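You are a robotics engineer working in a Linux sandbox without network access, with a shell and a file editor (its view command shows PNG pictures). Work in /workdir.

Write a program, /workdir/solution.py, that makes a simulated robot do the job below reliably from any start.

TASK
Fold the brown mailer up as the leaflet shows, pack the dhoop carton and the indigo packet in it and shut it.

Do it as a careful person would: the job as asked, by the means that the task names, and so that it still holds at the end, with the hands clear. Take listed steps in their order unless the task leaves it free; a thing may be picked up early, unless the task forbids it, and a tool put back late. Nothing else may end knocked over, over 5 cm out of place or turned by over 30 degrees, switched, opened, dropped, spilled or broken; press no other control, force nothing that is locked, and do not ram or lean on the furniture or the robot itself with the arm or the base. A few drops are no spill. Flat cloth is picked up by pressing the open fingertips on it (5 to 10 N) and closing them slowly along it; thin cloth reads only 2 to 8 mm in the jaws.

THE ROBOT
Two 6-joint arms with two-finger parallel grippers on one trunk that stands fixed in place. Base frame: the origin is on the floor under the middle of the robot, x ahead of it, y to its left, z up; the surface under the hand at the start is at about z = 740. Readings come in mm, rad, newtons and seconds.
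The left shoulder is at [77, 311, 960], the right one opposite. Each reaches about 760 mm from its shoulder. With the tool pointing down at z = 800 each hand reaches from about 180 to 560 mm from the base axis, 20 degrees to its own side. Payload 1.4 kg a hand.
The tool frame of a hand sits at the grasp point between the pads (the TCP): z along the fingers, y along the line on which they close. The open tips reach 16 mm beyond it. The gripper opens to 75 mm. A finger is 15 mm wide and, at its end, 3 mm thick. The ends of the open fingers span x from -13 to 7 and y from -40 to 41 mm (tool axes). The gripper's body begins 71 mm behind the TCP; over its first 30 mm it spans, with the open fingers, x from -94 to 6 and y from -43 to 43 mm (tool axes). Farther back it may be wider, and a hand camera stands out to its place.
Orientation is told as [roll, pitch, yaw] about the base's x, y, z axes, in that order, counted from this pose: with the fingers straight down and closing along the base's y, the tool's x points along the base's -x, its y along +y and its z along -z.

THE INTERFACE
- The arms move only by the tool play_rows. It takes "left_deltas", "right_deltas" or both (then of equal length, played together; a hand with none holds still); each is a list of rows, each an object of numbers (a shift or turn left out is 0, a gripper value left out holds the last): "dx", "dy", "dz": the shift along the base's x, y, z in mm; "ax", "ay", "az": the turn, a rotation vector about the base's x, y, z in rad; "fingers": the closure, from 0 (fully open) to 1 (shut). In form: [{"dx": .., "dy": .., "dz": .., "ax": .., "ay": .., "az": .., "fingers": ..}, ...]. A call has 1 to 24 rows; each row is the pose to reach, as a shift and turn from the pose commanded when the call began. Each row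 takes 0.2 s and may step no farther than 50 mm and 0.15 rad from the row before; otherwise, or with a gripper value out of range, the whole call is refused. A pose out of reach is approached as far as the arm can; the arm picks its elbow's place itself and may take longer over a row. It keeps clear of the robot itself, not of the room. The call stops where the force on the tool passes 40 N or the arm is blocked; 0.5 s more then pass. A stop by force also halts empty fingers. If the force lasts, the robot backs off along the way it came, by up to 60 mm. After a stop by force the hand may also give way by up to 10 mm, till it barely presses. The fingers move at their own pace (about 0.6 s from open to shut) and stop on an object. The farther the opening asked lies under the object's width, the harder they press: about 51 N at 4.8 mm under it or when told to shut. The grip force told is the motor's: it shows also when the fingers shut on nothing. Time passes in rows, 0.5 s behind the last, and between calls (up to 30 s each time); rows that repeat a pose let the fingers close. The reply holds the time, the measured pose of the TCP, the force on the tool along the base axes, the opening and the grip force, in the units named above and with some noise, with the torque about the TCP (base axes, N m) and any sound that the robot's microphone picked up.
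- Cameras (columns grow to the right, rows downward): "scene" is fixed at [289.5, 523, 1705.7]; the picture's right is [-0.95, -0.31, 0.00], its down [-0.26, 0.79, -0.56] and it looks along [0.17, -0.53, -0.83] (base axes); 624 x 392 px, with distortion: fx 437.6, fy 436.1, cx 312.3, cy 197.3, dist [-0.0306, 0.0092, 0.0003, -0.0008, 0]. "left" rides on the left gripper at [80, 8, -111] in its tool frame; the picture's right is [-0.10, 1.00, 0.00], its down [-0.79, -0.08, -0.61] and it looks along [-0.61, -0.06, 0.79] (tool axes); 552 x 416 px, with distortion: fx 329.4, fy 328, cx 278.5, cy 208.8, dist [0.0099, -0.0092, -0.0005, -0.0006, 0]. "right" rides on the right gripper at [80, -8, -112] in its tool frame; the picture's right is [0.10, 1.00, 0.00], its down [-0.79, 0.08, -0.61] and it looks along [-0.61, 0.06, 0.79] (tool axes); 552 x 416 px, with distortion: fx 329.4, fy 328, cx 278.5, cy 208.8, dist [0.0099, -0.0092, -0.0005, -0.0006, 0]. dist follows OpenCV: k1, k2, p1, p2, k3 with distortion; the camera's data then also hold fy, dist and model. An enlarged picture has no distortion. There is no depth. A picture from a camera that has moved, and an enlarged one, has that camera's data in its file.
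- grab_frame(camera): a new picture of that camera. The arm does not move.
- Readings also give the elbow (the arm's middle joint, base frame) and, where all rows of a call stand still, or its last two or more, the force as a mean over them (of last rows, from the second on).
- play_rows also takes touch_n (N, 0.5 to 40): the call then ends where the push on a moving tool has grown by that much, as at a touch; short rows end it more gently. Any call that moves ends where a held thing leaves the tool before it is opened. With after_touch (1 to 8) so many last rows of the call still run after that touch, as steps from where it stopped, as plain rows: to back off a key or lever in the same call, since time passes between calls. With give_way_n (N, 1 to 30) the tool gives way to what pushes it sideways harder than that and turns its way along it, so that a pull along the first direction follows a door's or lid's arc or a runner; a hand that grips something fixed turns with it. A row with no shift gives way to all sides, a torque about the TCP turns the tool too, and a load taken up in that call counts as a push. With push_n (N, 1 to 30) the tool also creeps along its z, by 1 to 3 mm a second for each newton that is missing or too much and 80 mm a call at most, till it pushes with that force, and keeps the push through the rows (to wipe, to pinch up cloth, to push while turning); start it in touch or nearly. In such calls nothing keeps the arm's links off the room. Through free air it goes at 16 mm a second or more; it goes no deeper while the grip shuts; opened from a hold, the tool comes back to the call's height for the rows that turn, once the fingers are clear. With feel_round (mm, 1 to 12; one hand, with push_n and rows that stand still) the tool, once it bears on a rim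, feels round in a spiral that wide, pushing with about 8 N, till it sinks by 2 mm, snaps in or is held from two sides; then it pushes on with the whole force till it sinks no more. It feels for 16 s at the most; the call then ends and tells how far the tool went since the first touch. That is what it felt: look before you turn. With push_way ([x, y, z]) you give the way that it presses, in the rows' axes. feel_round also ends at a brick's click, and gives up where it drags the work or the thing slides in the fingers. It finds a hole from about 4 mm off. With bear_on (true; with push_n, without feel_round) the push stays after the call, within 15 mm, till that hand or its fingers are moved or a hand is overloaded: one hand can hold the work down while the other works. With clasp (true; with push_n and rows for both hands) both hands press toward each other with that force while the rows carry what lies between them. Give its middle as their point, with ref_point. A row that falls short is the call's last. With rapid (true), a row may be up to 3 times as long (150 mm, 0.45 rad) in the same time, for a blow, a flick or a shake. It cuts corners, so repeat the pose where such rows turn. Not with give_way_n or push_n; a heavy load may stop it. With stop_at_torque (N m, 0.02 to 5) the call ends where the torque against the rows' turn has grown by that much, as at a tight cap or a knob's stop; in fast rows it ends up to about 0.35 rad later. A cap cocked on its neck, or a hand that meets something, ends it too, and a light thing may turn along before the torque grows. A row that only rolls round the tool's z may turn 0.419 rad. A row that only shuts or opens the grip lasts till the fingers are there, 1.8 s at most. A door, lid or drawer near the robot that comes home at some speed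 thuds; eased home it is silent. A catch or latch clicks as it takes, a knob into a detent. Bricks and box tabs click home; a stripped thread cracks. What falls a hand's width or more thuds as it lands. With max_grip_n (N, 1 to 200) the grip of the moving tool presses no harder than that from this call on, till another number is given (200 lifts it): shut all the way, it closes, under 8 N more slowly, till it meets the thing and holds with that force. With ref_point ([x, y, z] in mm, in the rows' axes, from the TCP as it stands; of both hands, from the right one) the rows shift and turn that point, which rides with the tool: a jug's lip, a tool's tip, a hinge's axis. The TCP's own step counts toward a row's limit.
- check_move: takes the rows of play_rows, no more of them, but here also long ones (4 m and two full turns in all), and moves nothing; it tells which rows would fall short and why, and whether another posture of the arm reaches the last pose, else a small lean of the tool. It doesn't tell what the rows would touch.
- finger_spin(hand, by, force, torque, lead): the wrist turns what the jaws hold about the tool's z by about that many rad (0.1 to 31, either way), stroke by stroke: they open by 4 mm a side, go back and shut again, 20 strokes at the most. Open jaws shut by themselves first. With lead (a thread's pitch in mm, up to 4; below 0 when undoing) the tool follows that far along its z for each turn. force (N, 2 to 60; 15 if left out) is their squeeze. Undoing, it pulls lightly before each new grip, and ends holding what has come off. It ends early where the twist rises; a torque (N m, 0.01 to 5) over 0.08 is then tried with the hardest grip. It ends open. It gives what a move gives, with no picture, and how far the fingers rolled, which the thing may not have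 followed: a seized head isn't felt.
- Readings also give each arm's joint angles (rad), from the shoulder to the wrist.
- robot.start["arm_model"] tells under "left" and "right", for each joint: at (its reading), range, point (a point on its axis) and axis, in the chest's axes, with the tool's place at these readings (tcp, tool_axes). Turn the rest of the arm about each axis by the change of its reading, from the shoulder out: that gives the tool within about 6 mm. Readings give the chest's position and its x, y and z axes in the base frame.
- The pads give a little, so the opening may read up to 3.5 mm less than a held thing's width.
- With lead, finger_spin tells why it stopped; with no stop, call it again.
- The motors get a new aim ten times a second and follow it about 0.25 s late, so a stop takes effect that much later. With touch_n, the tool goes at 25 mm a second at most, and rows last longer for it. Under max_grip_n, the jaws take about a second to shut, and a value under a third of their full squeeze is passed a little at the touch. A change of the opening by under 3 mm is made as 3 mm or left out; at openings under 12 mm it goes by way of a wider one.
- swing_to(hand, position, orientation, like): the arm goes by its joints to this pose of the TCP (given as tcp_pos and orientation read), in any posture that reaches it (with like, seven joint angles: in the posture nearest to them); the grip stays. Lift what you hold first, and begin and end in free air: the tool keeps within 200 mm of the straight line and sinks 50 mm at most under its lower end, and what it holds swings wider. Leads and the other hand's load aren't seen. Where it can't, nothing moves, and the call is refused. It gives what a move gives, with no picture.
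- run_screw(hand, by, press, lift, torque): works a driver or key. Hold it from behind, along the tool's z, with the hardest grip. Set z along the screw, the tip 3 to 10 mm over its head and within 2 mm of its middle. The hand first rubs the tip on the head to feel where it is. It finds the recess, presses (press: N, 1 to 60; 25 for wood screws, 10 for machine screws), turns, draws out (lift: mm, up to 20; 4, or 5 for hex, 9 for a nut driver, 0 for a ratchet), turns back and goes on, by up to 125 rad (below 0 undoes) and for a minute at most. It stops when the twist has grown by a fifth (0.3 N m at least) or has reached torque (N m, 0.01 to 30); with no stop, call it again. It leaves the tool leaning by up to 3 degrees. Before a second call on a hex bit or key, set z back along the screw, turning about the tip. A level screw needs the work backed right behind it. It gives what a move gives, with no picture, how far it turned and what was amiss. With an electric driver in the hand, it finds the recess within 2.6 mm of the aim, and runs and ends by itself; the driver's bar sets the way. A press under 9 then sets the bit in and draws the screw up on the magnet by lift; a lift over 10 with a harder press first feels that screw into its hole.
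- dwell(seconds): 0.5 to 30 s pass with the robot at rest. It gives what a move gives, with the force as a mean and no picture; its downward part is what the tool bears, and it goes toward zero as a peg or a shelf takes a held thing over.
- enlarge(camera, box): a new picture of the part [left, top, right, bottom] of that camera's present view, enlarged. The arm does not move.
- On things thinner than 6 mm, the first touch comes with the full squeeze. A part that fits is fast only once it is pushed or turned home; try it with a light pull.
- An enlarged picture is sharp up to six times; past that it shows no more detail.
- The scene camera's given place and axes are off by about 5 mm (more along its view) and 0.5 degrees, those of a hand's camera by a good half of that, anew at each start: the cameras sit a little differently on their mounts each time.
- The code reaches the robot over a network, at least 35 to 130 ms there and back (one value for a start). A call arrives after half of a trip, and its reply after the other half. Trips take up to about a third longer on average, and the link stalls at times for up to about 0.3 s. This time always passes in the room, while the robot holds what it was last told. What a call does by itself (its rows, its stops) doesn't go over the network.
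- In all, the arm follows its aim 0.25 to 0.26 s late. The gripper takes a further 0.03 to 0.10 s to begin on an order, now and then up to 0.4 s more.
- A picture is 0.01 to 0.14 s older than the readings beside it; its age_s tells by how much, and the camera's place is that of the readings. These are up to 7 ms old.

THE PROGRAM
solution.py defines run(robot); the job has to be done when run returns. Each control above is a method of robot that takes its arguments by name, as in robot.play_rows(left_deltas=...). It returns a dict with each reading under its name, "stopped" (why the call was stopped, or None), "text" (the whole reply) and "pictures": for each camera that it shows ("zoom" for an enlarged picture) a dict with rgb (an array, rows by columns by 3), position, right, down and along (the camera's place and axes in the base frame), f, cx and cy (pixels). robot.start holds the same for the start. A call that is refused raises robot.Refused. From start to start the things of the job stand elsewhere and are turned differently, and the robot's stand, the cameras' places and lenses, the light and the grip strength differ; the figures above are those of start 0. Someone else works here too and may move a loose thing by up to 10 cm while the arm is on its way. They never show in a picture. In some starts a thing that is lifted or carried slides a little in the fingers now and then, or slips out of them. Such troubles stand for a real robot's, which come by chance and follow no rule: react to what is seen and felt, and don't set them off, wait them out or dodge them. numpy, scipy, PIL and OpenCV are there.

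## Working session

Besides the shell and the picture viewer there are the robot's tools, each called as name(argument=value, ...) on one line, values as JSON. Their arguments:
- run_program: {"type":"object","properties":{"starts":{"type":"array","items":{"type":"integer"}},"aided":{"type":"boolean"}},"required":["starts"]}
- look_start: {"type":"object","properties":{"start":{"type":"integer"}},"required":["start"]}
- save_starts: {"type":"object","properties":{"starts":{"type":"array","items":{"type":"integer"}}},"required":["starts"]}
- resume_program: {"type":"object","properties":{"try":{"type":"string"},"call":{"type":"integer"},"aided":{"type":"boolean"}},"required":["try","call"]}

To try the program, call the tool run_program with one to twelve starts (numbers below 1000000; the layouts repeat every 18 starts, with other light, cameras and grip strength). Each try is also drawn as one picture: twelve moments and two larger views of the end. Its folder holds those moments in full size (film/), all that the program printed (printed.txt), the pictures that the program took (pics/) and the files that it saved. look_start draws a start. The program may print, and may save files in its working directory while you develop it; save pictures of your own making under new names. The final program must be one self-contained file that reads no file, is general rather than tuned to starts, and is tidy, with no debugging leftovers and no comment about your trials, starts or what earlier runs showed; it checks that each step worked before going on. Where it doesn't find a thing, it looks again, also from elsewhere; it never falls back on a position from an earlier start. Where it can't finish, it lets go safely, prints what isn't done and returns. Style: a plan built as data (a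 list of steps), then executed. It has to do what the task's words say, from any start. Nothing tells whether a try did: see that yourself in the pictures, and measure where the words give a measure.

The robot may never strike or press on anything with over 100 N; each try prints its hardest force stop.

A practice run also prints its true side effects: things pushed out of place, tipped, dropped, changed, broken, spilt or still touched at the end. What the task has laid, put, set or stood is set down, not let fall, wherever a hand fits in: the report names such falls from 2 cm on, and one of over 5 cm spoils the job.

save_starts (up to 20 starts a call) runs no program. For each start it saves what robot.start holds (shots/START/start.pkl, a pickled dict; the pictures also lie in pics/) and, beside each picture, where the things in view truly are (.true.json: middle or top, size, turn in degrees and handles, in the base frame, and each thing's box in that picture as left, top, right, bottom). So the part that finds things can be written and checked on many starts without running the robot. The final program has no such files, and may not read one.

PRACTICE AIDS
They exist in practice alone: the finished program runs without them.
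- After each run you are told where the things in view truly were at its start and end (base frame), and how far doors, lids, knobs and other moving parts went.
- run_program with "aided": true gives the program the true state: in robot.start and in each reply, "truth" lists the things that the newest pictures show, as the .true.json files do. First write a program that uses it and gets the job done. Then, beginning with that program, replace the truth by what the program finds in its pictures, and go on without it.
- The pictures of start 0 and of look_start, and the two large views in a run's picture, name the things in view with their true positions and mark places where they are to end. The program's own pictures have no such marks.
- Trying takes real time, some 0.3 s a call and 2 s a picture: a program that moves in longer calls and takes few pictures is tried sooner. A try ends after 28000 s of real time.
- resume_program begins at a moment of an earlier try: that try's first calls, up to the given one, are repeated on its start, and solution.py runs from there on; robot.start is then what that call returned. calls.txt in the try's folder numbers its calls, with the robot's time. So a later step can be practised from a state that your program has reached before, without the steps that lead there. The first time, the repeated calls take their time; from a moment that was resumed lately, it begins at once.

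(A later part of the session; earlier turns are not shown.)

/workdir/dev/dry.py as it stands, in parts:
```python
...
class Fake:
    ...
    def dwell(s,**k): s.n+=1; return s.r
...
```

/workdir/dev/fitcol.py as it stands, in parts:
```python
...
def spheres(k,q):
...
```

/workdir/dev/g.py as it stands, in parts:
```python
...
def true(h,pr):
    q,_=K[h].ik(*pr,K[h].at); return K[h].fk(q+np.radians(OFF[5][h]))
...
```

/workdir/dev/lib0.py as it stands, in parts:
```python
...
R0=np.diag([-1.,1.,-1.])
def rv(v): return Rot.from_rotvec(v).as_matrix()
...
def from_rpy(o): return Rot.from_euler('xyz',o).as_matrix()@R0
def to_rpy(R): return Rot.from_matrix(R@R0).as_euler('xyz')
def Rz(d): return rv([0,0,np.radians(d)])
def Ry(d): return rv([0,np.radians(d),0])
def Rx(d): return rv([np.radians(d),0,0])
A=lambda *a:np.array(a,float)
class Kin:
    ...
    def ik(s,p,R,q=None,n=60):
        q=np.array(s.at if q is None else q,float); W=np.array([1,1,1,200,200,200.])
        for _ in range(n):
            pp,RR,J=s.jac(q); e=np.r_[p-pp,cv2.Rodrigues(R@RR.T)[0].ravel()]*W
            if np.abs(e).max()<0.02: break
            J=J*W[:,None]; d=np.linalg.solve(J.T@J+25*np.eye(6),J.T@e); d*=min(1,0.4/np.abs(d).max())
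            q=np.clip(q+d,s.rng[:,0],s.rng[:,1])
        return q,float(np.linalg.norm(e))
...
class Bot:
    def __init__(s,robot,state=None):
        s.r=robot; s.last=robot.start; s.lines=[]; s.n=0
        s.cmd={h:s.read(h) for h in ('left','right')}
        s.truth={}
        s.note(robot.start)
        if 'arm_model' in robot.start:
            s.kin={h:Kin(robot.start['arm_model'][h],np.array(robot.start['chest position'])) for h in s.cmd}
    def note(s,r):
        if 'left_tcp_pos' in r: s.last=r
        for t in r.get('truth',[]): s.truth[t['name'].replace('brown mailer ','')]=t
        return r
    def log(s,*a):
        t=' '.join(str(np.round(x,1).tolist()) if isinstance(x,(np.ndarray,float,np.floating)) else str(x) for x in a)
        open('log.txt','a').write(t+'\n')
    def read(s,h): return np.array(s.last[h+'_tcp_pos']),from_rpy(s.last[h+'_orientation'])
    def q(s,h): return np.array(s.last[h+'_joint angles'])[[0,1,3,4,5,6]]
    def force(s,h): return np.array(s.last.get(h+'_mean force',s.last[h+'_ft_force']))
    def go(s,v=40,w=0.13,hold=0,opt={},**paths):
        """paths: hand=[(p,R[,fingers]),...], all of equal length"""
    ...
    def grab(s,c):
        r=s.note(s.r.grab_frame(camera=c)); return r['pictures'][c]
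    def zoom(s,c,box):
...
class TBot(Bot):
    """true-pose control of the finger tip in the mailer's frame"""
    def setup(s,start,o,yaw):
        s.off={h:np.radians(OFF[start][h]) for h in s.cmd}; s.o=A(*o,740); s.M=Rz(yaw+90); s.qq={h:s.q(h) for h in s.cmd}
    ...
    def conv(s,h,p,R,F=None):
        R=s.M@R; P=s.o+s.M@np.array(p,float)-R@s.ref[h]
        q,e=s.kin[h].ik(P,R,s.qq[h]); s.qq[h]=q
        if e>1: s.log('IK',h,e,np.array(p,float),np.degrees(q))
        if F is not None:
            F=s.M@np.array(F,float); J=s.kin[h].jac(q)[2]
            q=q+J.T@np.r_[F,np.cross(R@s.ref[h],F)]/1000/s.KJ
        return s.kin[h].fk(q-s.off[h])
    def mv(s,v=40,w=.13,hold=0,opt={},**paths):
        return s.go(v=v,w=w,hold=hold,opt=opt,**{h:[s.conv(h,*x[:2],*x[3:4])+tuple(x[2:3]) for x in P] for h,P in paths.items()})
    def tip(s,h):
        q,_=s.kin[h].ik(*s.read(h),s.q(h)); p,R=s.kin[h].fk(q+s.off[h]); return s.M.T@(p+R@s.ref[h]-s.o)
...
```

run_program(starts=[5], aided=true)

```text
start 5: the program ran to its end; ended at 54 s after 31 calls; force stops 0; side effects: none; picture: runs/017_start5/film.png
truly, at the start (base frame, mm): brown mailer middle [393.0, 37.0, 741.0], turned -84.0 degrees; dhoop carton middle [391.0, 367.0, 749.0], turned 173.0 degrees; brown mailer inside top [397.0, 37.0, 743.0], turned -84.0 degrees; indigo packet middle [427.0, -303.0, 751.0], turned -109.0 degrees; brown mailer left wall top middle [376.0, 198.0, 741.0], turned to 0.0 degrees (shut 90.0, open 0.0); brown mailer left inner wall middle [373.0, 233.0, 741.0], turned to 0.0 degrees (shut 90.0, open 0.0); brown mailer left outer wall middle [380.0, 162.0, 741.0], turned to -0.0 degrees (shut 90.0, open 0.0); brown mailer left front ear middle [294.0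, 142.0, 741.0], turned to -0.0 degrees (shut 90.0, open 0.0); brown mailer right front ear middle [317.0, -86.0, 741.0], turned to -0.0 degrees (shut 90.0, open 0.0); brown mailer left back ear middle [468.0, 160.0, 741.0], turned to 0.0 degrees (shut 90.0, open 0.0); brown mailer front wall middle [304.0, 28.0, 741.0], turned to 0.0 degrees (shut 90.0, open 0.0); brown mailer right outer wall middle [406.0, -88.0, 741.0], turned to -0.0 degrees (shut 90.0, open 0.0); brown mailer right wall top middle [409.0, -124.0, 741.0], turned to 0.0 degrees (shut 90.0, open 0.0); brown mailer right inner wall middle [413.0, -159.0, 741.0], turned to 0.0 degrees (shut 90.0, open 0.0); brown mailer back wall middle [481.0, 46.0, 741.0], turned to -0.0 degrees (shut 90.0, open 0.0); brown mailer left lid wing middle [558.0, 161.0, 741.0], turned to 0.0 degrees (shut 90.0, open 0.0)
truly, at the end (base frame, mm): brown mailer middle [392.0, 35.0, 742.0], turned -84.0 degrees; dhoop carton middle [391.0, 367.0, 749.0], turned 173.0 degrees; brown mailer inside top [396.0, 36.0, 743.0], turned -84.0 degrees; indigo packet middle [427.0, -303.0, 751.0], turned -109.0 degrees; brown mailer front wall middle [303.0, 27.0, 742.0], turned to 0.0 degrees (shut 90.0, open 0.0); brown mailer left front ear middle [293.0, 141.0, 742.0], turned to 0.1 degrees (shut 90.0, open 0.0); brown mailer left outer wall middle [379.0, 161.0, 742.0], turned to 0.0 degrees (shut 90.0, open 0.0); brown mailer left wall top middle [376.0, 196.0, 742.0], turned to -0.0 degrees (shut 90.0, open 0.0); brown mailer right front ear middle [316.0, -88.0, 742.0], turned to 0.1 degrees (shut 90.0, open 0.0); brown mailer back wall middle [480.0, 44.0, 742.0], turned to -0.0 degrees (shut 90.0, open 0.0); brown mailer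 left inner wall middle [372.0, 231.0, 742.0], turned to 0.0 degrees (shut 90.0, open 0.0); brown mailer left back ear middle [467.0, 158.0, 742.0], turned to 0.0 degrees (shut 90.0, open 0.0); brown mailer right outer wall middle [404.0, -90.0, 742.0], turned to 0.0 degrees (shut 90.0, open 0.0); brown mailer right wall top middle [407.0, -126.0, 742.0], turned to 0.0 degrees (shut 90.0, open 0.0); brown mailer right back ear middle [490.0, -71.0, 742.0], turned to 0.0 degrees (shut 90.0, open 0.0); brown mailer right inner wall middle [411.0, -161.0, 742.0], turned to 0.0 degrees (shut 90.0, open 0.0)
truly, parts that move: brown mailer left wall top turns from 90 (shut) to 0 (open) degrees: 0 at the start, 0 to 0 on the way, -0 at the end; brown mailer left inner wall turns from 90 (shut) to 0 (open) degrees: 0 at the start, 0 to 0 on the way, 0 at the end; brown mailer left outer wall turns from 90 (shut) to 0 (open) degrees: -0 at the start, -0 to -0 on the way, 0 at the end; brown mailer left front ear turns from 90 (shut) to 0 (open) degrees: -0 at the start, -0 to 0.1 on the way, 0.1 at the end; brown mailer right front ear turns from 90 (shut) to 0 (open) degrees: -0 at the start, -0 to 0.1 on the way, 0.1 at the end; brown mailer left back ear turns from 90 (shut) to 0 (open) degrees: 0 at the start, 0 to 0 on the way, 0 at the end; brown mailer front wall turns from 90 (shut) to 0 (open) degrees: 0 at the start, -0.3 to 0 on the way, 0 at the end; brown mailer right outer wall turns from 90 (shut) to 0 (open) degrees: -0 at the start, -0 to -0 on the way, 0 at the end
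```

```bash
cd /workdir && d=$(ls -d runs/* | tail -1); echo $d; cat $d/log.txt
```

```text
runs/017_start5
down [-75.6, 38.6, 4.3] [4.5, -2.7, 20.3] box [0.0, 0.0, 2.0] 0 ang -0.2 w 74.5 0.0 rot [-0.5, -2.3, 0.0]
shut [-87.5, 38.7, 2.6] [0.8, -1.0, 20.5] box [0.0, 0.0, 2.0] 0 ang -0.0 w 45.1 5.1 rot [-1.2, 0.3, 0.5]
A [-78.9, 38.8, 2.6] [0.8, -1.0, 20.5] box [0.0, 0.0, 2.0] 0 ang -0.0 w 45.1 5.1 rot [-1.2, 0.3, 0.5]
roll 3 [-72.2, 37.3, 2.2] [1.0, 2.5, 16.8] box [-3.1, -0.7, 2.0] 0 ang 0.0 w 23.1 1.8 rot [-0.4, 1.5, -0.3]
open [-82.4, 42.7, 5.6] [0.0, 0.4, 0.9] box [2.9, -1.3, 2.0] 0 ang 0.0 w 75.0 0.1 rot [0.7, 3.6, 0.2]
back [-59.0, 41.0, 99.8] [-1.9, 1.3, -1.2] box [2.9, -1.3, 2.0] 0 ang 0.0 w 75.0 0.1 rot [0.5, 10.0, 0.3]
down [-76.9, 39.1, 2.2] [5.0, -0.5, 26.0] box [0.0, 0.0, 2.0] 0 ang -0.3 w 74.5 0.0 rot [-0.8, -1.1, 0.1]
shut [-87.4, 39.7, 0.7] [1.9, -1.1, 25.9] box [0.0, 0.0, 2.0] 0 ang 0.0 w 51.0 10.5 rot [-0.9, 0.7, 0.3]
A [-75.9, 39.8, 0.5] [1.9, -1.1, 25.9] box [0.0, 0.0, 2.0] 0 ang 0.0 w 51.0 10.5 rot [-0.9, 0.7, 0.3]
roll 3 [-66.6, 36.6, 1.5] [1.5, 3.2, 22.2] box [-1.0, 0.1, 2.0] 0 ang 0.0 w 29.6 1.4 rot [-0.7, 1.5, -0.6]
open [-72.6, 41.5, 5.2] [-0.2, 1.0, -0.4] box [-4.1, -0.6, 2.0] 0 ang 0.0 w 75.0 0.1 rot [0.3, 2.3, 0.0]
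back [-56.2, 40.1, 100.4] [-0.1, -1.0, -0.9] box [-4.1, -0.6, 2.0] 0 ang 0.0 w 75.0 0.1 rot [0.4, 9.7, 0.2]
wait [-51.4, 41.7, 100.4] [-0.1, -1.0, -0.9] box [0.0, 0.0, 2.0] 0 ang 0.0 w 75.0 0.1 rot [0.5, 9.7, -0.8]
```

```bash
cd /workdir && d=$(ls -d runs/* | tail -1); ls $d/pics | grep png | tr '\n' ' '; python3 - <<'E'
import cv2,glob,numpy as np
d=sorted(glob.glob('/workdir/runs/*'))[-1]
f=sorted(glob.glob(d+'/pics/*left.png'))[1:]
ims=[cv2.resize(cv2.imread(x)[110:260,130:430],None,fx=2,fy=2,interpolation=cv2.INTER_CUBIC) for x in (f[0],f[1],f[3],f[7],f[8],f[10])]
cv2.imwrite('/tmp/a.png',np.vstack([np.hstack(ims[i:i+2]) for i in (0,2,4)]))
E
```

```text
000_left.png 000_right.png 000_scene.png 005_left.png 008_left.png 009_left.png 011_left.png 015_left.png 017_left.png 018_left.png 022_left.png 025_left.png 026_left.png 028_left.png 032_left.png 034_left.png 035_left.png 038_left.png 
```

View /tmp/a.png

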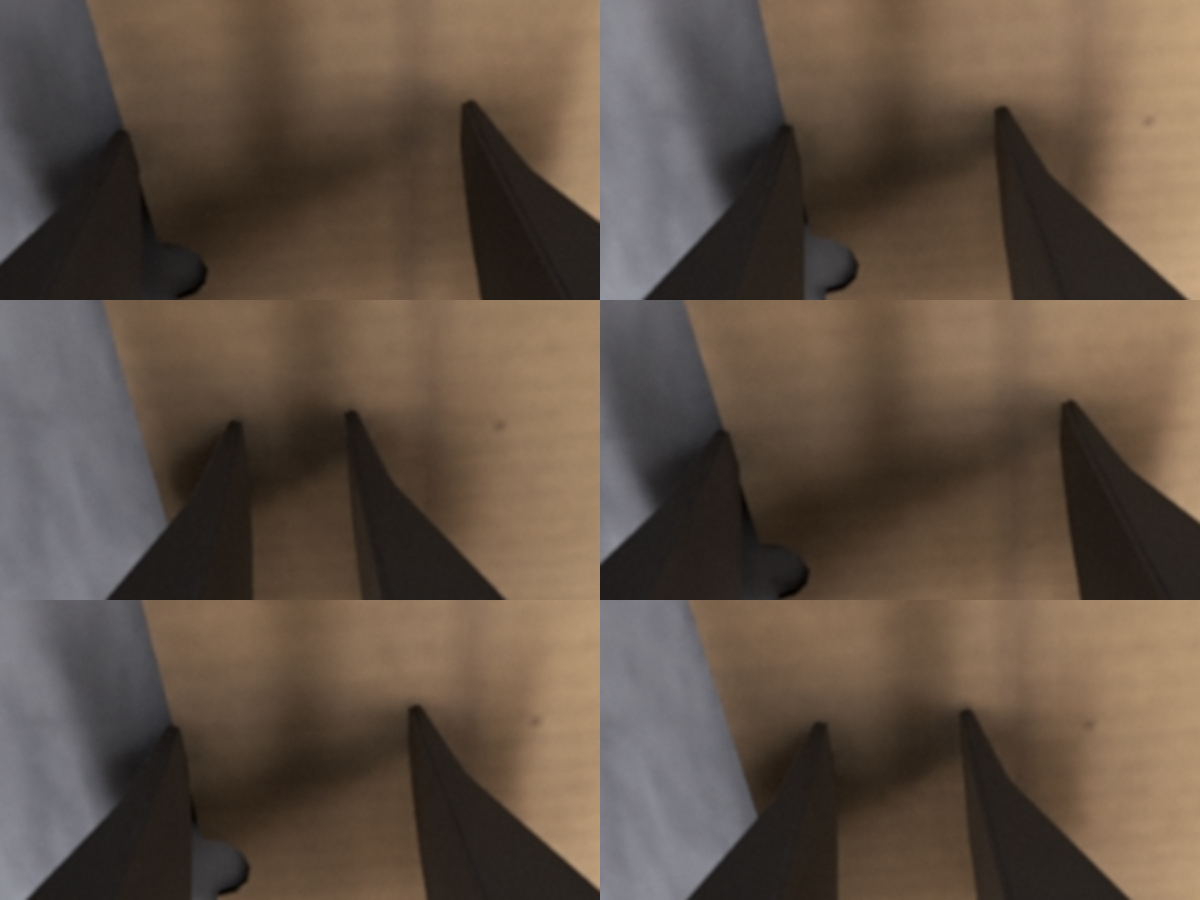

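```bash
cd /workdir
cat > dev/e8.py <<'E'
def run(robot):
    b=TBot(robot); b.setup(5,(393,37),-84); sg={'left':1,'right':-1}
    def S(t):
        b.grab('left'); T=dict(b.truth); b.grab('right'); m=b.truth['brown mailer']
        b.log(t,*[x for h in sg for x in(h[0],b.tip(h),b.M.T@b.force(h))],'box',b.M.T@(np.array(m['centre'])-b.o),m['tilt'],[[b.truth['{%s %s}'%(h,n) if '{%s %s}'%(h,n) in b.truth else '%s %s'%(h,n)]['now'] for n in('outer wall','wall top','inner wall')] for h in sg])
    for h in sg: b.ref[h]=A(0,38*sg[h],16)
    P=lambda h,v,z,a,Fv=0,Fz=0:(A(0,v*sg[h],z),Rx(-a*sg[h])@R0,0,(0,-Fv*sg[h],Fz))
    b.mv(**{h:[P(h,240,100,15),P(h,240,8,15)] for h in sg})
    b.mv(**{h:[P(h,238,0,15,0,-3)] for h in sg},hold=1,v=10); S('down')
    b.mv(**{h:[P(h,226,0,15,2,-3),P(h,226,0,15,8,-2)] for h in sg},hold=2,v=5); S('in')
    for th in(4,10,20,30,45,60):
        t=np.radians(th); N=7
        b.mv(**{h:[P(h,93.3+132*np.cos(t),132*np.sin(t),15+th*.3,N*np.cos(t),-N*np.sin(t)*.6)] for h in sg},hold=2,v=8); S('th %d'%th)
    b.mv(**{h:[P(h,230,132*np.sin(t),15+th*.3),P(h,260,200,15)] for h in sg},hold=2,v=15); S('off')
    b.r.dwell(seconds=10); S('wait')
E
cat dev/lib0.py dev/e8.py > solution.py; python3 dev/dry.py 5
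```

```text
calls 31
```

run_program(starts=[5], aided=true)

```text
start 5: the program ran to its end; ended at 33 s after 31 calls; force stops 0; side effects: none; picture: runs/018_start5/film.png
truly, at the start (base frame, mm): brown mailer middle [393.0, 37.0, 741.0], turned -84.0 degrees; dhoop carton middle [391.0, 367.0, 749.0], turned 173.0 degrees; brown mailer inside top [397.0, 37.0, 743.0], turned -84.0 degrees; indigo packet middle [427.0, -303.0, 751.0], turned -109.0 degrees; brown mailer left wall top middle [376.0, 198.0, 741.0], turned to 0.0 degrees (shut 90.0, open 0.0); brown mailer left inner wall middle [373.0, 233.0, 741.0], turned to 0.0 degrees (shut 90.0, open 0.0); brown mailer left outer wall middle [380.0, 162.0, 741.0], turned to -0.0 degrees (shut 90.0, open 0.0); brown mailer left front ear middle [294.0, 142.0, 741.0], turned to -0.0 degrees (shut 90.0, open 0.0); brown mailer right front ear middle [317.0, -86.0, 741.0], turned to -0.0 degrees (shut 90.0, open 0.0); brown mailer left back ear middle [468.0, 160.0, 741.0], turned to 0.0 degrees (shut 90.0, open 0.0); brown mailer front wall middle [304.0, 28.0, 741.0], turned to 0.0 degrees (shut 90.0, open 0.0); brown mailer right outer wall middle [406.0, -88.0, 741.0], turned to -0.0 degrees (shut 90.0, open 0.0); brown mailer right wall top middle [409.0, -124.0, 741.0], turned to 0.0 degrees (shut 90.0, open 0.0); brown mailer right inner wall middle [413.0, -159.0, 741.0], turned to 0.0 degrees (shut 90.0, open 0.0); brown mailer back wall middle [481.0, 46.0, 741.0], turned to -0.0 degrees (shut 90.0, open 0.0); brown mailer left lid wing middle [558.0, 161.0, 741.0], turned to 0.0 degrees (shut 90.0, open 0.0)
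truly, at the end (base frame, mm): brown mailer middle [392.0, 34.0, 742.0], turned -84.0 degrees; dhoop carton middle [391.0, 367.0, 749.0], turned 173.0 degrees; brown mailer inside top [396.0, 35.0, 743.0], turned -84.0 degrees; indigo packet middle [427.0, -303.0, 751.0], turned -109.0 degrees; brown mailer right inner wall middle [412.0, -160.0, 751.0], turned to 13.9 degrees (shut 90.0, open 0.0); brown mailer left inner wall middle [372.0, 230.0, 749.0], turned to 5.8 degrees (shut 90.0, open 0.0); brown mailer right wall top middle [409.0, -127.0, 742.0], turned to 2.2 degrees (shut 90.0, open 0.0); brown mailer left wall top middle [376.0, 195.0, 742.0], turned to 5.8 degrees (shut 90.0, open 0.0); brown mailer right outer wall middle [405.0, -91.0, 742.0], turned to 0.0 degrees (shut 90.0, open 0.0); brown mailer left outer wall middle [379.0, 160.0, 742.0], turned to -0.0 degrees (shut 90.0, open 0.0); brown mailer left back ear middle [468.0, 158.0, 742.0], turned to 0.0 degrees (shut 90.0, open 0.0); brown mailer right front ear middle [317.0, -89.0, 742.0], turned to 0.0 degrees (shut 90.0, open 0.0); brown mailer right back ear middle [491.0, -71.0, 742.0], turned to 0.0 degrees (shut 90.0, open 0.0); brown mailer left front ear middle [293.0, 140.0, 742.0], turned to 0.0 degrees (shut 90.0, open 0.0); brown mailer left lid wing middle [557.0, 158.0, 742.0], turned to 0.0 degrees (shut 90.0, open 0.0); brown mailer right lid wing middle [579.0, -53.0, 742.0], turned to 0.0 degrees (shut 90.0, open 0.0)
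truly, parts that move: brown mailer left wall top turns from 90 (shut) to 0 (open) degrees: 0 at the start, 0 to 21 on the way, 5.8 at the end; brown mailer left inner wall turns from 90 (shut) to 0 (open) degrees: 0 at the start, 0 to 20.7 on the way, 5.8 at the end; brown mailer left outer wall turns from 90 (shut) to 0 (open) degrees: -0 at the start, -0 to 1.8 on the way, -0 at the end; brown mailer left front ear turns from 90 (shut) to 0 (open) degrees: -0 at the start, -0 to -0 on the way, 0 at the end; brown mailer right front ear turns from 90 (shut) to 0 (open) degrees: -0 at the start, -0 to -0 on the way, 0 at the end; brown mailer left back ear turns from 90 (shut) to 0 (open) degrees: 0 at the start, 0 to 0 on the way, 0 at the end; brown mailer front wall turns from 90 (shut) to 0 (open) degrees: 0 at the start, 0 to 0 on the way, 0 at the end; brown mailer right outer wall turns from 90 (shut) to 0 (open) degrees: -0 at the start, -0 to 1.5 on the way, 0 at the end
```

```bash
cd /workdir && d=$(ls -d runs/* | tail -1); echo $d; cat $d/log.txt
```

```text
runs/018_start5
down l [-0.9, 242.4, 0.2] [-0.2, 0.6, 5.7] r [0.4, -238.7, 1.9] [-0.4, -1.5, 5.1] box [0.0, 0.0, 1.0] 0 [[-0.0, 0.0, 0.0], [-0.0, 0.0, 0.0]]
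in l [-1.5, 220.6, 0.6] [0.9, 8.7, 1.7] r [-1.2, -227.0, 2.6] [-3.9, -10.3, 2.0] box [1.5, -5.2, 2.0] 0 [[0.0, -0.0, -0.0], [0.0, 0.0, -0.0]]
th 4 l [-2.6, 221.8, 5.9] [2.3, 6.1, -2.6] r [-4.5, -226.4, 5.6] [0.6, -7.8, -2.5] box [-1.5, -4.9, 2.0] 0 [[1.8, 0.3, 0.1], [1.1, 0.0, -0.0]]
th 10 l [-2.6, 221.6, 20.9] [0.1, 6.6, -1.1] r [-4.0, -222.5, 21.1] [3.1, -7.0, -0.7] box [-1.3, -2.9, 1.0] 0 [[1.6, 7.0, 7.0], [1.5, 6.5, 6.5]]
th 20 l [-2.5, 208.5, 45.4] [-1.5, 4.5, 0.7] r [-4.5, -211.2, 44.3] [-0.2, -5.8, 0.4] box [-1.3, -2.9, 1.0] 0 [[-0.0, 21.0, 20.7], [-0.0, 17.4, 21.7]]
th 30 l [-3.8, 182.4, 66.9] [-0.4, 0.8, -1.3] r [-7.9, -179.2, 63.9] [2.6, -0.4, -1.4] box [-1.3, -2.9, 2.0] 0 [[-0.0, 5.8, 5.8], [0.0, 2.2, 13.9]]
th 45 l [-2.2, 168.8, 90.7] [0.1, 0.3, -2.0] r [-4.2, -163.7, 88.0] [2.2, -0.3, -1.4] box [-1.3, -2.9, 2.0] 0 [[-0.0, 5.8, 5.8], [0.0, 2.2, 13.9]]
th 60 l [-1.7, 150.5, 108.8] [1.6, 0.6, -0.6] r [-4.1, -147.8, 106.5] [-1.3, -0.5, -1.6] box [-1.3, -2.9, 2.0] 0 [[-0.0, 5.8, 5.8], [0.0, 2.2, 13.9]]
off l [2.7, 261.3, 198.0] [-1.1, 0.5, -1.5] r [0.9, -259.5, 198.2] [-0.1, -0.2, -0.4] box [-1.3, -2.9, 2.0] 0 [[-0.0, 5.8, 5.8], [0.0, 2.2, 13.9]]
wait l [2.7, 261.3, 198.0] [-1.1, 0.5, -1.5] r [0.9, -259.5, 198.2] [-0.1, -0.2, -0.4] box [-1.3, -2.9, 2.0] 0 [[-0.0, 5.8, 5.8], [0.0, 2.2, 13.9]]
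```

```bash
cd /workdir
cat > dev/box.py <<'E'
def _m(half): return half+[(u,-v) for u,v in half[::-1] if v]
PANELS={'floor':(None,None,None,_m([(-56.4,93.3),(56.4,93.3)])),
 'front wall':('floor',(-56.4,0),(-1,0),_m([(-111,0),(-113,6),(-117,9.5),(-121.4,10.5),(-121.4,90),(-56.4,90)])),
 'back wall':('floor',(56.4,0),(1,0),_m([(56.4,90),(121.5,90)])),
 'lid':('back wall',(121.5,0),(1,0),_m([(121.5,82.2),(230.8,82.2)])),
 'tuck flap':('lid',(230.8,0),(1,0),_m([(230.8,77),(266,77),(274.5,75.3),(281.5,70.6),(286.3,63.5),(288,55)]))}
for _n,_s in(('left',1),('right',-1)):
    for _k,_p,_v,_P in(('front ear','front wall',90,[(-119.4,90),(-117.5,117),(-103.5,141.5),(-63,141.5),(-59.3,137.5),(-59.3,90)]),
        ('back ear','back wall',90,[(119.4,90),(117.5,117),(103.5,141.5),(63,141.5),(59.3,137.5),(59.3,90)]),
        ('lid wing','lid',82.2,[(123.5,82.2),(125,91),(129,101),(135.5,110),(144,118.5),(155,127.5),(169.5,137.5),(203.5,137.5),(222.8,82.2)]),
        ('outer wall','floor',93.3,[(-57.5,93.3),(-57.5,158.4),(57.5,158.4),(57.5,93.3)]),
        ('wall top',_n+' outer wall',158.4,[(-53.3,158.4),(-53.1,165.1),(53.1,165.1),(53.3,158.4)]),
        ('inner wall',_n+' wall top',165.1,[(-53.1,165.1),(-50.5,226.5),(50.5,226.5),(53.1,165.1)])):
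        PANELS[_n+' '+_k]=(_p,(0,_s*_v),(0,_s),[(u,_s*v) for u,v in _P])
def frames(ang):
    F={'floor':(np.eye(3),np.zeros(3))}
    for n,(par,h,d,_) in PANELS.items():
        if par:
            R=cv2.Rodrigues(A(d[1],-d[0],0)*np.radians(ang.get(n,0.)))[0]; h=A(*h,1.5); Rp,tp=F[par]
            F[n]=(Rp@R,Rp@(h-R@h)+tp)
    return F
def on(ang,n,u,v,z=0.):
    R,t=frames(ang)[n]; return R@A(u,v,z)+t
E
cat > dev/geo.py <<'E'
import sys; sys.path.insert(0,'/workdir/dev')
from lib0 import *
exec(open('/workdir/dev/box.py').read())
from fitcol import spheres
ZS=[16,8,0,-10,-20,-30,-40,-47,-54]; XL=np.interp(ZS,[-54,-50,-40,-20,0,16],[-94,-80,-60,-39,-21,-6]); TH=np.interp(ZS,[-54,-47,-40,-20,-10,0,16],[30,29,25,14,9.5,6,2])
def cloud(w):
    P=[];G=[]
    for s in(1,-1):
        for z,xl,th in zip(ZS,XL,TH):
            for x in np.linspace(xl,6,max(2,int((6-xl)/8))):
                for y in np.linspace(0,th,2+int(th/12)): P.append((x,s*(w/2+y),z)); G.append(('tip' if z>=0 else 'fing')+'+-'[s<0])
    def box(x0,x1,y0,y1,z0,z1,g,st=11):
        for x in np.linspace(x0,x1,2+int((x1-x0)/st)):
            for y in np.linspace(y0,y1,2+int((y1-y0)/st)):
                for z in(z0,z1): P.append((x,y,z)); G.append(g)
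    box(-94,6,-30-w/2,30+w/2,-68,-58,'plate'); box(-90,2,-45,45,-88,-70,'body'); box(67,93,-20,20,-130,-106,'cam'); box(-15,70,-10,10,-125,-116,'stalk')
    for z in range(-100,-200,-15):
        for a in np.arange(12)*np.pi/6: P.append((-44.6+31*np.cos(a),31*np.sin(a),z)); G.append('motor')
    return np.array(P),np.array(G)
_c={}
def cl(w):
    w=round(w/5)*5
    if w not in _c: _c[w]=cloud(w)
    return _c[w]
def pdist(P,poly):
    a=np.array(poly,float); b=np.roll(a,-1,0); d=b-a; q=P[:,None,:2]-a[None]
    t=np.clip((q*d).sum(2)/(d*d).sum(1),0,1); e=np.linalg.norm(q-t[...,None]*d,axis=2).min(1)
    c=((a[:,1]>P[:,1:2])!=(b[:,1]>P[:,1:2]))&(P[:,:1]<a[:,0]+(P[:,1:2]-a[:,1])*d[:,0]/np.where(d[:,1]==0,1e-9,d[:,1]))
    e[c.sum(1)%2==1]=0
    return e,P[:,2]-1.5
def clear(p,R,w,ang,skip=('tip',)):
    """least distance of the gripper (box frame) from each panel: list of (d,part,panel)"""
    P,G=cl(w); k=np.array([not g.startswith(skip) for g in G]); P=P[k]@R.T+p; G=G[k]; out=[]
    for n,(Rn,t) in frames(ang).items():
        e,z=pdist((P-t)@Rn,PANELS[n][3]); d=np.hypot(e,z)-1.5; i=d.argmin(); out.append((d[i],G[i],n))
    i=P[:,2].argmin(); out.append((P[i,2],G[i],'table'))
    return sorted(out)
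def draw(items,ang,views=((-60,25),(0,0),(-90,0)),sc=1.1,size=(420,420)):
    ims=[]
    for az,el in views:
        a,e=np.radians([az,el]); f=A(np.cos(a)*np.cos(e),np.sin(a)*np.cos(e),-np.sin(e)); r=np.cross(f,A(0,0,1)) if el<89 else A(0,-1,0); r/=np.linalg.norm(r); d=np.cross(f,r)
        im=np.full((size[1],size[0],3),255,np.uint8); pr=lambda P:np.round(np.stack([(P-A(20,0,100))@r,(P-A(20,0,100))@d],-1)*sc+A(*size)/2).astype(np.int32)
        for n,(R,t) in frames(ang).items(): cv2.polylines(im,[pr(np.c_[PANELS[n][3],np.full(len(PANELS[n][3]),1.5)]@R.T+t)],True,(40,90,160),1,cv2.LINE_AA)
        for (p,R,w),c in zip(items,((200,0,0),(0,150,0))):
            for x in pr(cl(w)[0]@R.T+p): cv2.circle(im,tuple(map(int,x)),1,c,-1)
        ims.append(im)
    return np.hstack(ims)
E
cat > dev/dry.py <<'E'
import sys,os,json; sys.path.insert(0,'/workdir/dev')
from geo import *
n=sys.argv[1]; st=pickle.load(open(f'/workdir/shots/{n}/start.pkl','rb')); st['truth']=json.load(open(f'/workdir/shots/{n}/pics/000_scene.true.json'))['things']
show=sys.argv[2:]; ims=[]
class Fake:
    Refused=Exception; dry=True
    def __init__(s):
        s.start=st; s.r=dict(st); s.K={h:Kin(st['arm_model'][h],A(0,0,960.2)) for h in('left','right')}; s.q={h:s.K[h].at for h in s.K}; s.n=0; s.w={h:75 for h in s.K}; s.T={}; s.tag=''
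    def way(s,b,tag,W,ang):
        """W: hand -> (p,R,fingers) true tool pose in the box frame"""
        s.tag=tag
        for h,(p,R,f) in W.items():
            if f is not None: s.w[h]=75*(1-f)
            s.T[h]=(p,R,s.w[h])
        msg=[]
        for h in s.T:
            c=[x for x in clear(*s.T[h],ang) if x[0]<4][:2]
            if c: msg.append(h[0]+' '+', '.join('%s/%s %.0f'%(g,n,d) for d,g,n in c))
        if msg: print(' ',tag,' | '.join(msg))
        if tag in show: ims.append(draw(list(s.T.values()),ang)); cv2.putText(ims[-1],tag,(5,15),0,.5,(0,0,0))
    def play_rows(s,**k):
        s.n+=1; H=[h for h in s.K if h+'_deltas' in k]; base={h:(np.array(s.r[h+'_tcp_pos']),from_rpy(s.r[h+'_orientation'])) for h in H}; s.r=dict(s.r); w=[1e9,0,1e9,1e9,None,None]
        for i in range(len(k[H[0]+'_deltas'])):
            for h in H:
                d=k[h+'_deltas'][i]; p=base[h][0]+[d.get(x,0) for x in('dx','dy','dz')]; R=rv([d.get(x,0) for x in('ax','ay','az')])@base[h][1]
                s.q[h],e=s.K[h].ik(p,R,s.q[h]); w[1]=max(w[1],e); s.r[h+'_tcp_pos']=p; s.r[h+'_orientation']=to_rpy(R); s.r[h+'_joint angles']=np.insert(s.q[h],2,0)
                m=np.degrees(np.minimum(s.q[h]-s.K[h].rng[:,0],s.K[h].rng[:,1]-s.q[h]))
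                if m.min()<w[3]: w[3]=m.min(); w[5]=h[0]+'j%d'%(m.argmin()+1)
            (a,ra,ga),(c,rc,gc)=[spheres(s.K[h],s.q[h]) for h in s.K]; D=np.linalg.norm(a[:,None]-c[None],axis=2)-ra[:,None]-rc[None]
            if D.min()<w[0]: w[0]=D.min(); i,j=np.unravel_index(D.argmin(),D.shape); w[4]=(int(ga[i]),int(gc[j]))
            for a,r in((a,ra),(c,rc)):
                d=np.stack([a[:,0]-164,np.maximum(a[:,2]-862,781-a[:,2])],1); w[2]=min(w[2],(np.linalg.norm(np.maximum(d,0),axis=1)+np.minimum(d.max(1),0)-r).min())
        if w[0]<15 or w[1]>1 or w[2]<8 or w[3]<3: print('call',s.n,s.tag,'arms %.0f ik %.0f body %.0f lim %.0f'%tuple(w[:4]),*w[4:])
        return s.r
    def dwell(s,**k): s.n+=1; return s.r
    def grab_frame(s,camera): s.n+=1; return {'pictures':st['pictures'],'truth':st['truth']}
    def enlarge(s,camera,box): s.n+=1; return {'pictures':{'zoom':st['pictures'][camera]}}
os.makedirs('/tmp/dry',exist_ok=True); os.chdir('/tmp/dry'); open('log.txt','w')
g={}; exec(open('/workdir/solution.py').read(),g); f=Fake(); g['run'](f); print('calls',f.n); os.system('grep IK log.txt | head -5')
if ims: cv2.imwrite('/tmp/a.png',np.vstack(ims))
E
cat > dev/lib1.py <<'E'
SG={'left':1,'right':-1}
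SHORT={'front wall':'F','back wall':'B','lid':'L','tuck flap':'T'}
for _n in SG:
    for _k,_s in(('front ear','fe'),('back ear','be'),('lid wing','w'),('outer wall','o'),('wall top','t'),('inner wall','i')): SHORT[_n+' '+_k]=_n[0]+_s
def ori(h,lean=0,fwd=0,yaw=0,spin=0):
    """left-hand convention, mirrored for the right: spin about the tool, lean to its own side, fingers tilted forward, yaw"""
    s=SG[h]; return Rz(s*yaw)@Ry(-fwd)@Rx(-s*lean)@Rz(s*spin)@R0
def wp(p,R,f=None,F=None,ref=(0,0,16),ang=None): return dict(p=np.array(p,float),R=R,f=f,F=F,ref=np.array(ref,float),ang=ang)
class XBot(TBot):
    def __init__(s,robot,start,o,yaw,ang={}):
        s.r=robot; s.dry=hasattr(robot,'dry'); s.last=robot.start; s.n=0; s.truth={}; s.ang=dict(ang)
        m=pickle.loads(ARM[start]); s.kin={h:Kin(m[h],A(0,0,960.2)) for h in SG}
        if 'left_tcp_pos' not in s.last: s.last=robot.dwell(seconds=.5)
        s.cmd={h:s.read(h) for h in SG}; s.setup(start,o,yaw); s.ref=dict(s.ref)
    def do(s,tag,v=40,w=.13,hold=0,opt={},**paths):
        out={h:[] for h in paths}
        for k in range(len(list(paths.values())[0])):
            W={}
            for h,P in paths.items():
                x=P[k]; s.ref[h]=x['ref']; out[h].append(s.conv(h,x['p'],x['R'],x['F'])+(x['f'],)); s.ang.update(x['ang'] or {})
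                W[h]=(x['p']-x['R']@x['ref'],x['R'],x['f'])
            if s.dry: s.r.way(s,'%s%d'%(tag,k),W,s.ang)
        return s.go(v=v,w=w,hold=hold,opt=opt,**out)
    def see(s,t,cams=('left',),hands=SG):
        s.truth={k:v for k,v in s.truth.items() if k=='brown mailer'}
        for c in cams: s.grab(c)
        m=s.truth['brown mailer']; T={k.strip('{}'):v for k,v in s.truth.items()}
        s.log(t,*[x for h in hands for x in(h[0],s.tip(h),s.M.T@s.force(h))],'box',s.M.T@(np.array(m['centre'])-s.o),m['yaw'],m['tilt'],' '.join('%s=%.0f'%(SHORT[n],T[n]['now']) for n in SHORT if n in T and abs(T[n]['now'])>.7))
    def centre(s):
        m=s.truth['brown mailer']; s.o=A(*m['centre'][:2],740); s.M=Rz(m['yaw']+90)
E
python3 - <<'E'
import pickle
out={}
for n in (5,7):
    st=pickle.load(open(f'/workdir/shots/{n}/start.pkl','rb')); out[n]=pickle.dumps({h:{k:__import__('numpy').array(v).tolist() for k,v in st['arm_model'][h].items() if k in('at','range','point','axis','tcp','tool_axes')} for h in('left','right')})
open('/workdir/dev/arm.py','w').write('ARM=%r\n'%out)
E
cat > mk <<'E'
#!/bin/bash
cd /workdir; e=$1; shift; cat dev/lib0.py dev/arm.py dev/box.py dev/lib1.py dev/$e.py > solution.py; python3 dev/dry.py 5 "$@"
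E
cat > lg <<'E'
#!/bin/bash
d=$(ls -d /workdir/runs/* | tail -1); echo $d; cat $d/log.txt; tail -1 $d/calls.txt | cut -c1-60
E
chmod +x mk lg
cat > dev/e9.py <<'E'
def clasp(b,tag,u,v0,L,th,names,N=7,fwd=0):
    def P(h,v,z,a,Fv=0,Fz=0,ang=None): return wp((u,v*SG[h],z),ori(h,a,fwd),0,(0,-Fv*SG[h],Fz),(0,38*SG[h],16),ang)
    e=v0+L
    b.do(tag+'a',**{h:[P(h,e+14,100,15),P(h,e+14,8,15)] for h in SG})
    b.do(tag+'b',**{h:[P(h,e+12,0,15,0,-3),P(h,e,0,15,2,-3),P(h,e,0,15,N+1,-2)] for h in SG},hold=1,v=8); b.see(tag+' in')
    b.do(tag+'c',**{h:[P(h,v0+L*np.cos(t),L*np.sin(t),15+np.degrees(t)*.3,N*np.cos(t),-N*np.sin(t)*.6,{h+' '+n:np.degrees(t)/len(names) for n in names}) for t in np.radians(np.linspace(0,th,5)[1:])] for h in SG},hold=1,v=8); b.see(tag+' up')
    t=np.radians(th)
    b.do(tag+'d',**{h:[P(h,e+15,L*np.sin(t),25,ang={h+' '+n:th/len(names)-15 for n in names}),P(h,e+30,120,15)] for h in SG},v=20); b.see(tag+' off',('left','right'))
def run(robot):
    b=XBot(robot,5,(393,37),-84)
    b.do('park',left=[wp((0,330,200),ori('left'),0)])
    H=ori('right',20,0,0,-90)
    b.do('drag',right=[wp((0,0,100),H,1),wp((0,0,8),H)])
    b.do('drag',right=[wp((0,0,3),H),wp((0,0,3),H,F=(0,0,-12))],hold=1,v=10); b.see('pressed',('right',),['right'])
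    b.do('drag',right=[wp((-15,-30,3),H,F=(0,0,-12))],hold=2,v=5); b.see('dragged',('right',),['right'])
    b.do('drag',right=[wp((-15,-45,3),H,F=(0,0,-12))],hold=2,v=5); b.see('dragged',('right',),['right'])
    p=b.tip('right')
    b.do('drag',right=[wp(p,H),wp(p+A(0,0,100),H),wp((0,-250,200),ori('right'),0)],v=30); b.see('left',('right',),['right']); b.centre()
    clasp(b,'wing',186,82.2,55.3,42,['lid wing'],fwd=15); b.centre()
    clasp(b,'side',0,160,66.5,56,['wall top','inner wall']); b.centre()
E
./mk e9
```

```text
IK right 24.4 [186.0, -151.5, 100.0] [20.2, 69.4, 24.9, 67.1, 79.1, 14.1]
IK right 7.3 [186.0, -151.5, 8.0] [20.2, 91.9, 2.0, 70.8, 79.1, 14.0]
IK right 6.9 [186.0, -149.5, 0.0] [20.4, 92.9, 2.0, 69.9, 79.2, 14.2]
IK right 11.3 [186.0, -137.5, 0.0] [21.6, 91.3, 2.0, 68.1, 79.5, 15.3]
IK right 11.3 [186.0, -137.5, 0.0] [21.6, 91.3, 2.0, 68.1, 79.5, 15.3]
  drag0 r fing-/table -7, fing+/floor -1
calls 26
```

```bash
cd /workdir && sed -i "s/,\['lid wing'\],fwd=15)/,['lid wing'],fwd=28)/" dev/e9.py && ./mk e9 drag1 wingc3
```

```text
  drag0 r fing-/table -7, fing+/floor -1
calls 26
```

View /tmp/a.png

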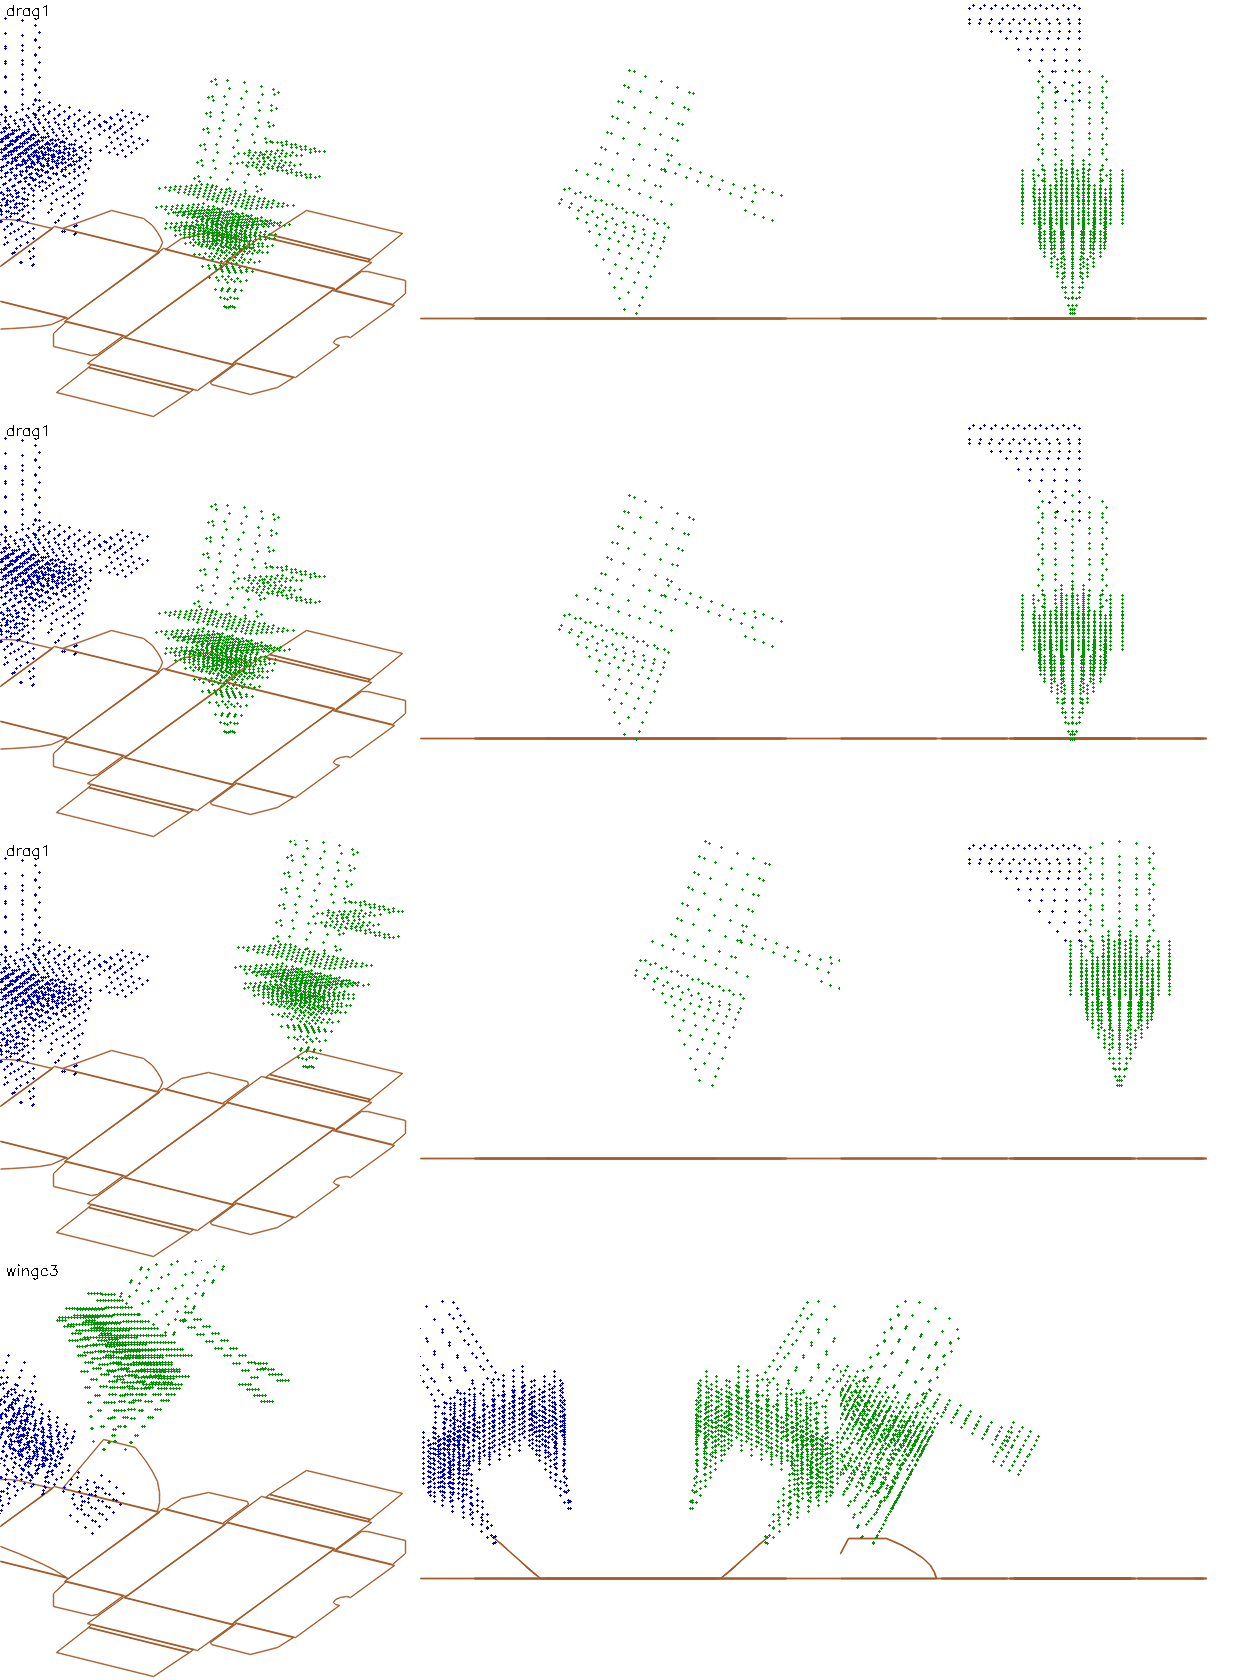

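run_program(starts=[5], aided=true)

```text
start 5: the program crashed; ended at 0 s after 0 calls; force stops 0; side effects: none; picture: runs/019_start5/film.png
truly, at the start (base frame, mm): brown mailer middle [393.0, 37.0, 741.0], turned -84.0 degrees; dhoop carton middle [391.0, 367.0, 749.0], turned 173.0 degrees; brown mailer inside top [397.0, 37.0, 743.0], turned -84.0 degrees; indigo packet middle [427.0, -303.0, 751.0], turned -109.0 degrees; brown mailer left wall top middle [376.0, 198.0, 741.0], turned to 0.0 degrees (shut 90.0, open 0.0); brown mailer left inner wall middle [373.0, 233.0, 741.0], turned to 0.0 degrees (shut 90.0, open 0.0); brown mailer left outer wall middle [380.0, 162.0, 741.0], turned to -0.0 degrees (shut 90.0, open 0.0); brown mailer left front ear middle [294.0, 142.0, 741.0], turned to -0.0 degrees (shut 90.0, open 0.0); brown mailer right front ear middle [317.0, -86.0, 741.0], turned to -0.0 degrees (shut 90.0, open 0.0); brown mailer left back ear middle [468.0, 160.0, 741.0], turned to 0.0 degrees (shut 90.0, open 0.0); brown mailer front wall middle [304.0, 28.0, 741.0], turned to 0.0 degrees (shut 90.0, open 0.0); brown mailer right outer wall middle [406.0, -88.0, 741.0], turned to -0.0 degrees (shut 90.0, open 0.0); brown mailer right wall top middle [409.0, -124.0, 741.0], turned to 0.0 degrees (shut 90.0, open 0.0); brown mailer right inner wall middle [413.0, -159.0, 741.0], turned to 0.0 degrees (shut 90.0, open 0.0); brown mailer back wall middle [481.0, 46.0, 741.0], turned to -0.0 degrees (shut 90.0, open 0.0); brown mailer left lid wing middle [558.0, 161.0, 741.0], turned to 0.0 degrees (shut 90.0, open 0.0)
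truly, at the end (base frame, mm): brown mailer middle [393.0, 37.0, 741.0], turned -84.0 degrees; dhoop carton middle [391.0, 367.0, 749.0], turned 173.0 degrees; brown mailer inside top [397.0, 37.0, 743.0], turned -84.0 degrees; indigo packet middle [427.0, -303.0, 751.0], turned -109.0 degrees; brown mailer left wall top middle [376.0, 198.0, 741.0], turned to 0.0 degrees (shut 90.0, open 0.0); brown mailer left inner wall middle [373.0, 233.0, 741.0], turned to 0.0 degrees (shut 90.0, open 0.0); brown mailer left outer wall middle [380.0, 162.0, 741.0], turned to -0.0 degrees (shut 90.0, open 0.0); brown mailer left front ear middle [294.0, 142.0, 741.0], turned to -0.0 degrees (shut 90.0, open 0.0); brown mailer right front ear middle [317.0, -86.0, 741.0], turned to -0.0 degrees (shut 90.0, open 0.0); brown mailer left back ear middle [468.0, 160.0, 741.0], turned to 0.0 degrees (shut 90.0, open 0.0); brown mailer front wall middle [304.0, 28.0, 741.0], turned to 0.0 degrees (shut 90.0, open 0.0); brown mailer right outer wall middle [406.0, -88.0, 741.0], turned to -0.0 degrees (shut 90.0, open 0.0); brown mailer right wall top middle [409.0, -124.0, 741.0], turned to 0.0 degrees (shut 90.0, open 0.0); brown mailer right inner wall middle [413.0, -159.0, 741.0], turned to 0.0 degrees (shut 90.0, open 0.0); brown mailer back wall middle [481.0, 46.0, 741.0], turned to -0.0 degrees (shut 90.0, open 0.0); brown mailer left lid wing middle [558.0, 161.0, 741.0], turned to 0.0 degrees (shut 90.0, open 0.0)
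truly, parts that move: brown mailer left wall top turns from 90 (shut) to 0 (open) degrees: 0 at the start, 0 to 0 on the way, 0 at the end; brown mailer left inner wall turns from 90 (shut) to 0 (open) degrees: 0 at the start, 0 to 0 on the way, 0 at the end; brown mailer left outer wall turns from 90 (shut) to 0 (open) degrees: -0 at the start, -0 to -0 on the way, -0 at the end; brown mailer left front ear turns from 90 (shut) to 0 (open) degrees: -0 at the start, -0 to -0 on the way, -0 at the end; brown mailer right front ear turns from 90 (shut) to 0 (open) degrees: -0 at the start, -0 to -0 on the way, -0 at the end; brown mailer left back ear turns from 90 (shut) to 0 (open) degrees: 0 at the start, 0 to 0 on the way, 0 at the end; brown mailer front wall turns from 90 (shut) to 0 (open) degrees: 0 at the start, 0 to 0 on the way, 0 at the end; brown mailer right outer wall turns from 90 (shut) to 0 (open) degrees: -0 at the start, -0 to -0 on the way, -0 at the end
Traceback (most recent call last):
  File "solution.py", line 211, in run
    b.do('park',left=[wp((0,330,200),ori('left'),0)])
    ~~~~^^^^^^^^^^^^^^^^^^^^^^^^^^^^^^^^^^^^^^^^^^^^^
  File "solution.py", line 192, in do
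    if s.dry: s.r.way(s,'%s%d'%(tag,k),W,s.ang)
              ~~~~~~~^^^^^^^^^^^^^^^^^^^^^^^^^^
TypeError: Robot.__getattr__.<locals>.call() takes 0 positional arguments but 4 were given
```

```bash
cd /workdir && ./lg
```

```text
/workdir/runs/019_start5cat: /workdir/runs/019_start5/log.txt: No such file or directory
tail: cannot open '/workdir/runs/019_start5/calls.txt' for reading: No such file or directory
```

```bash
cd /workdir && sed -i "s/s.dry=hasattr(robot,'dry')/s.dry=type(robot).__name__=='Fake'/" dev/lib1.py && ./mk e9
```

```text
  drag0 r fing-/table -7, fing+/floor -1
calls 26
```

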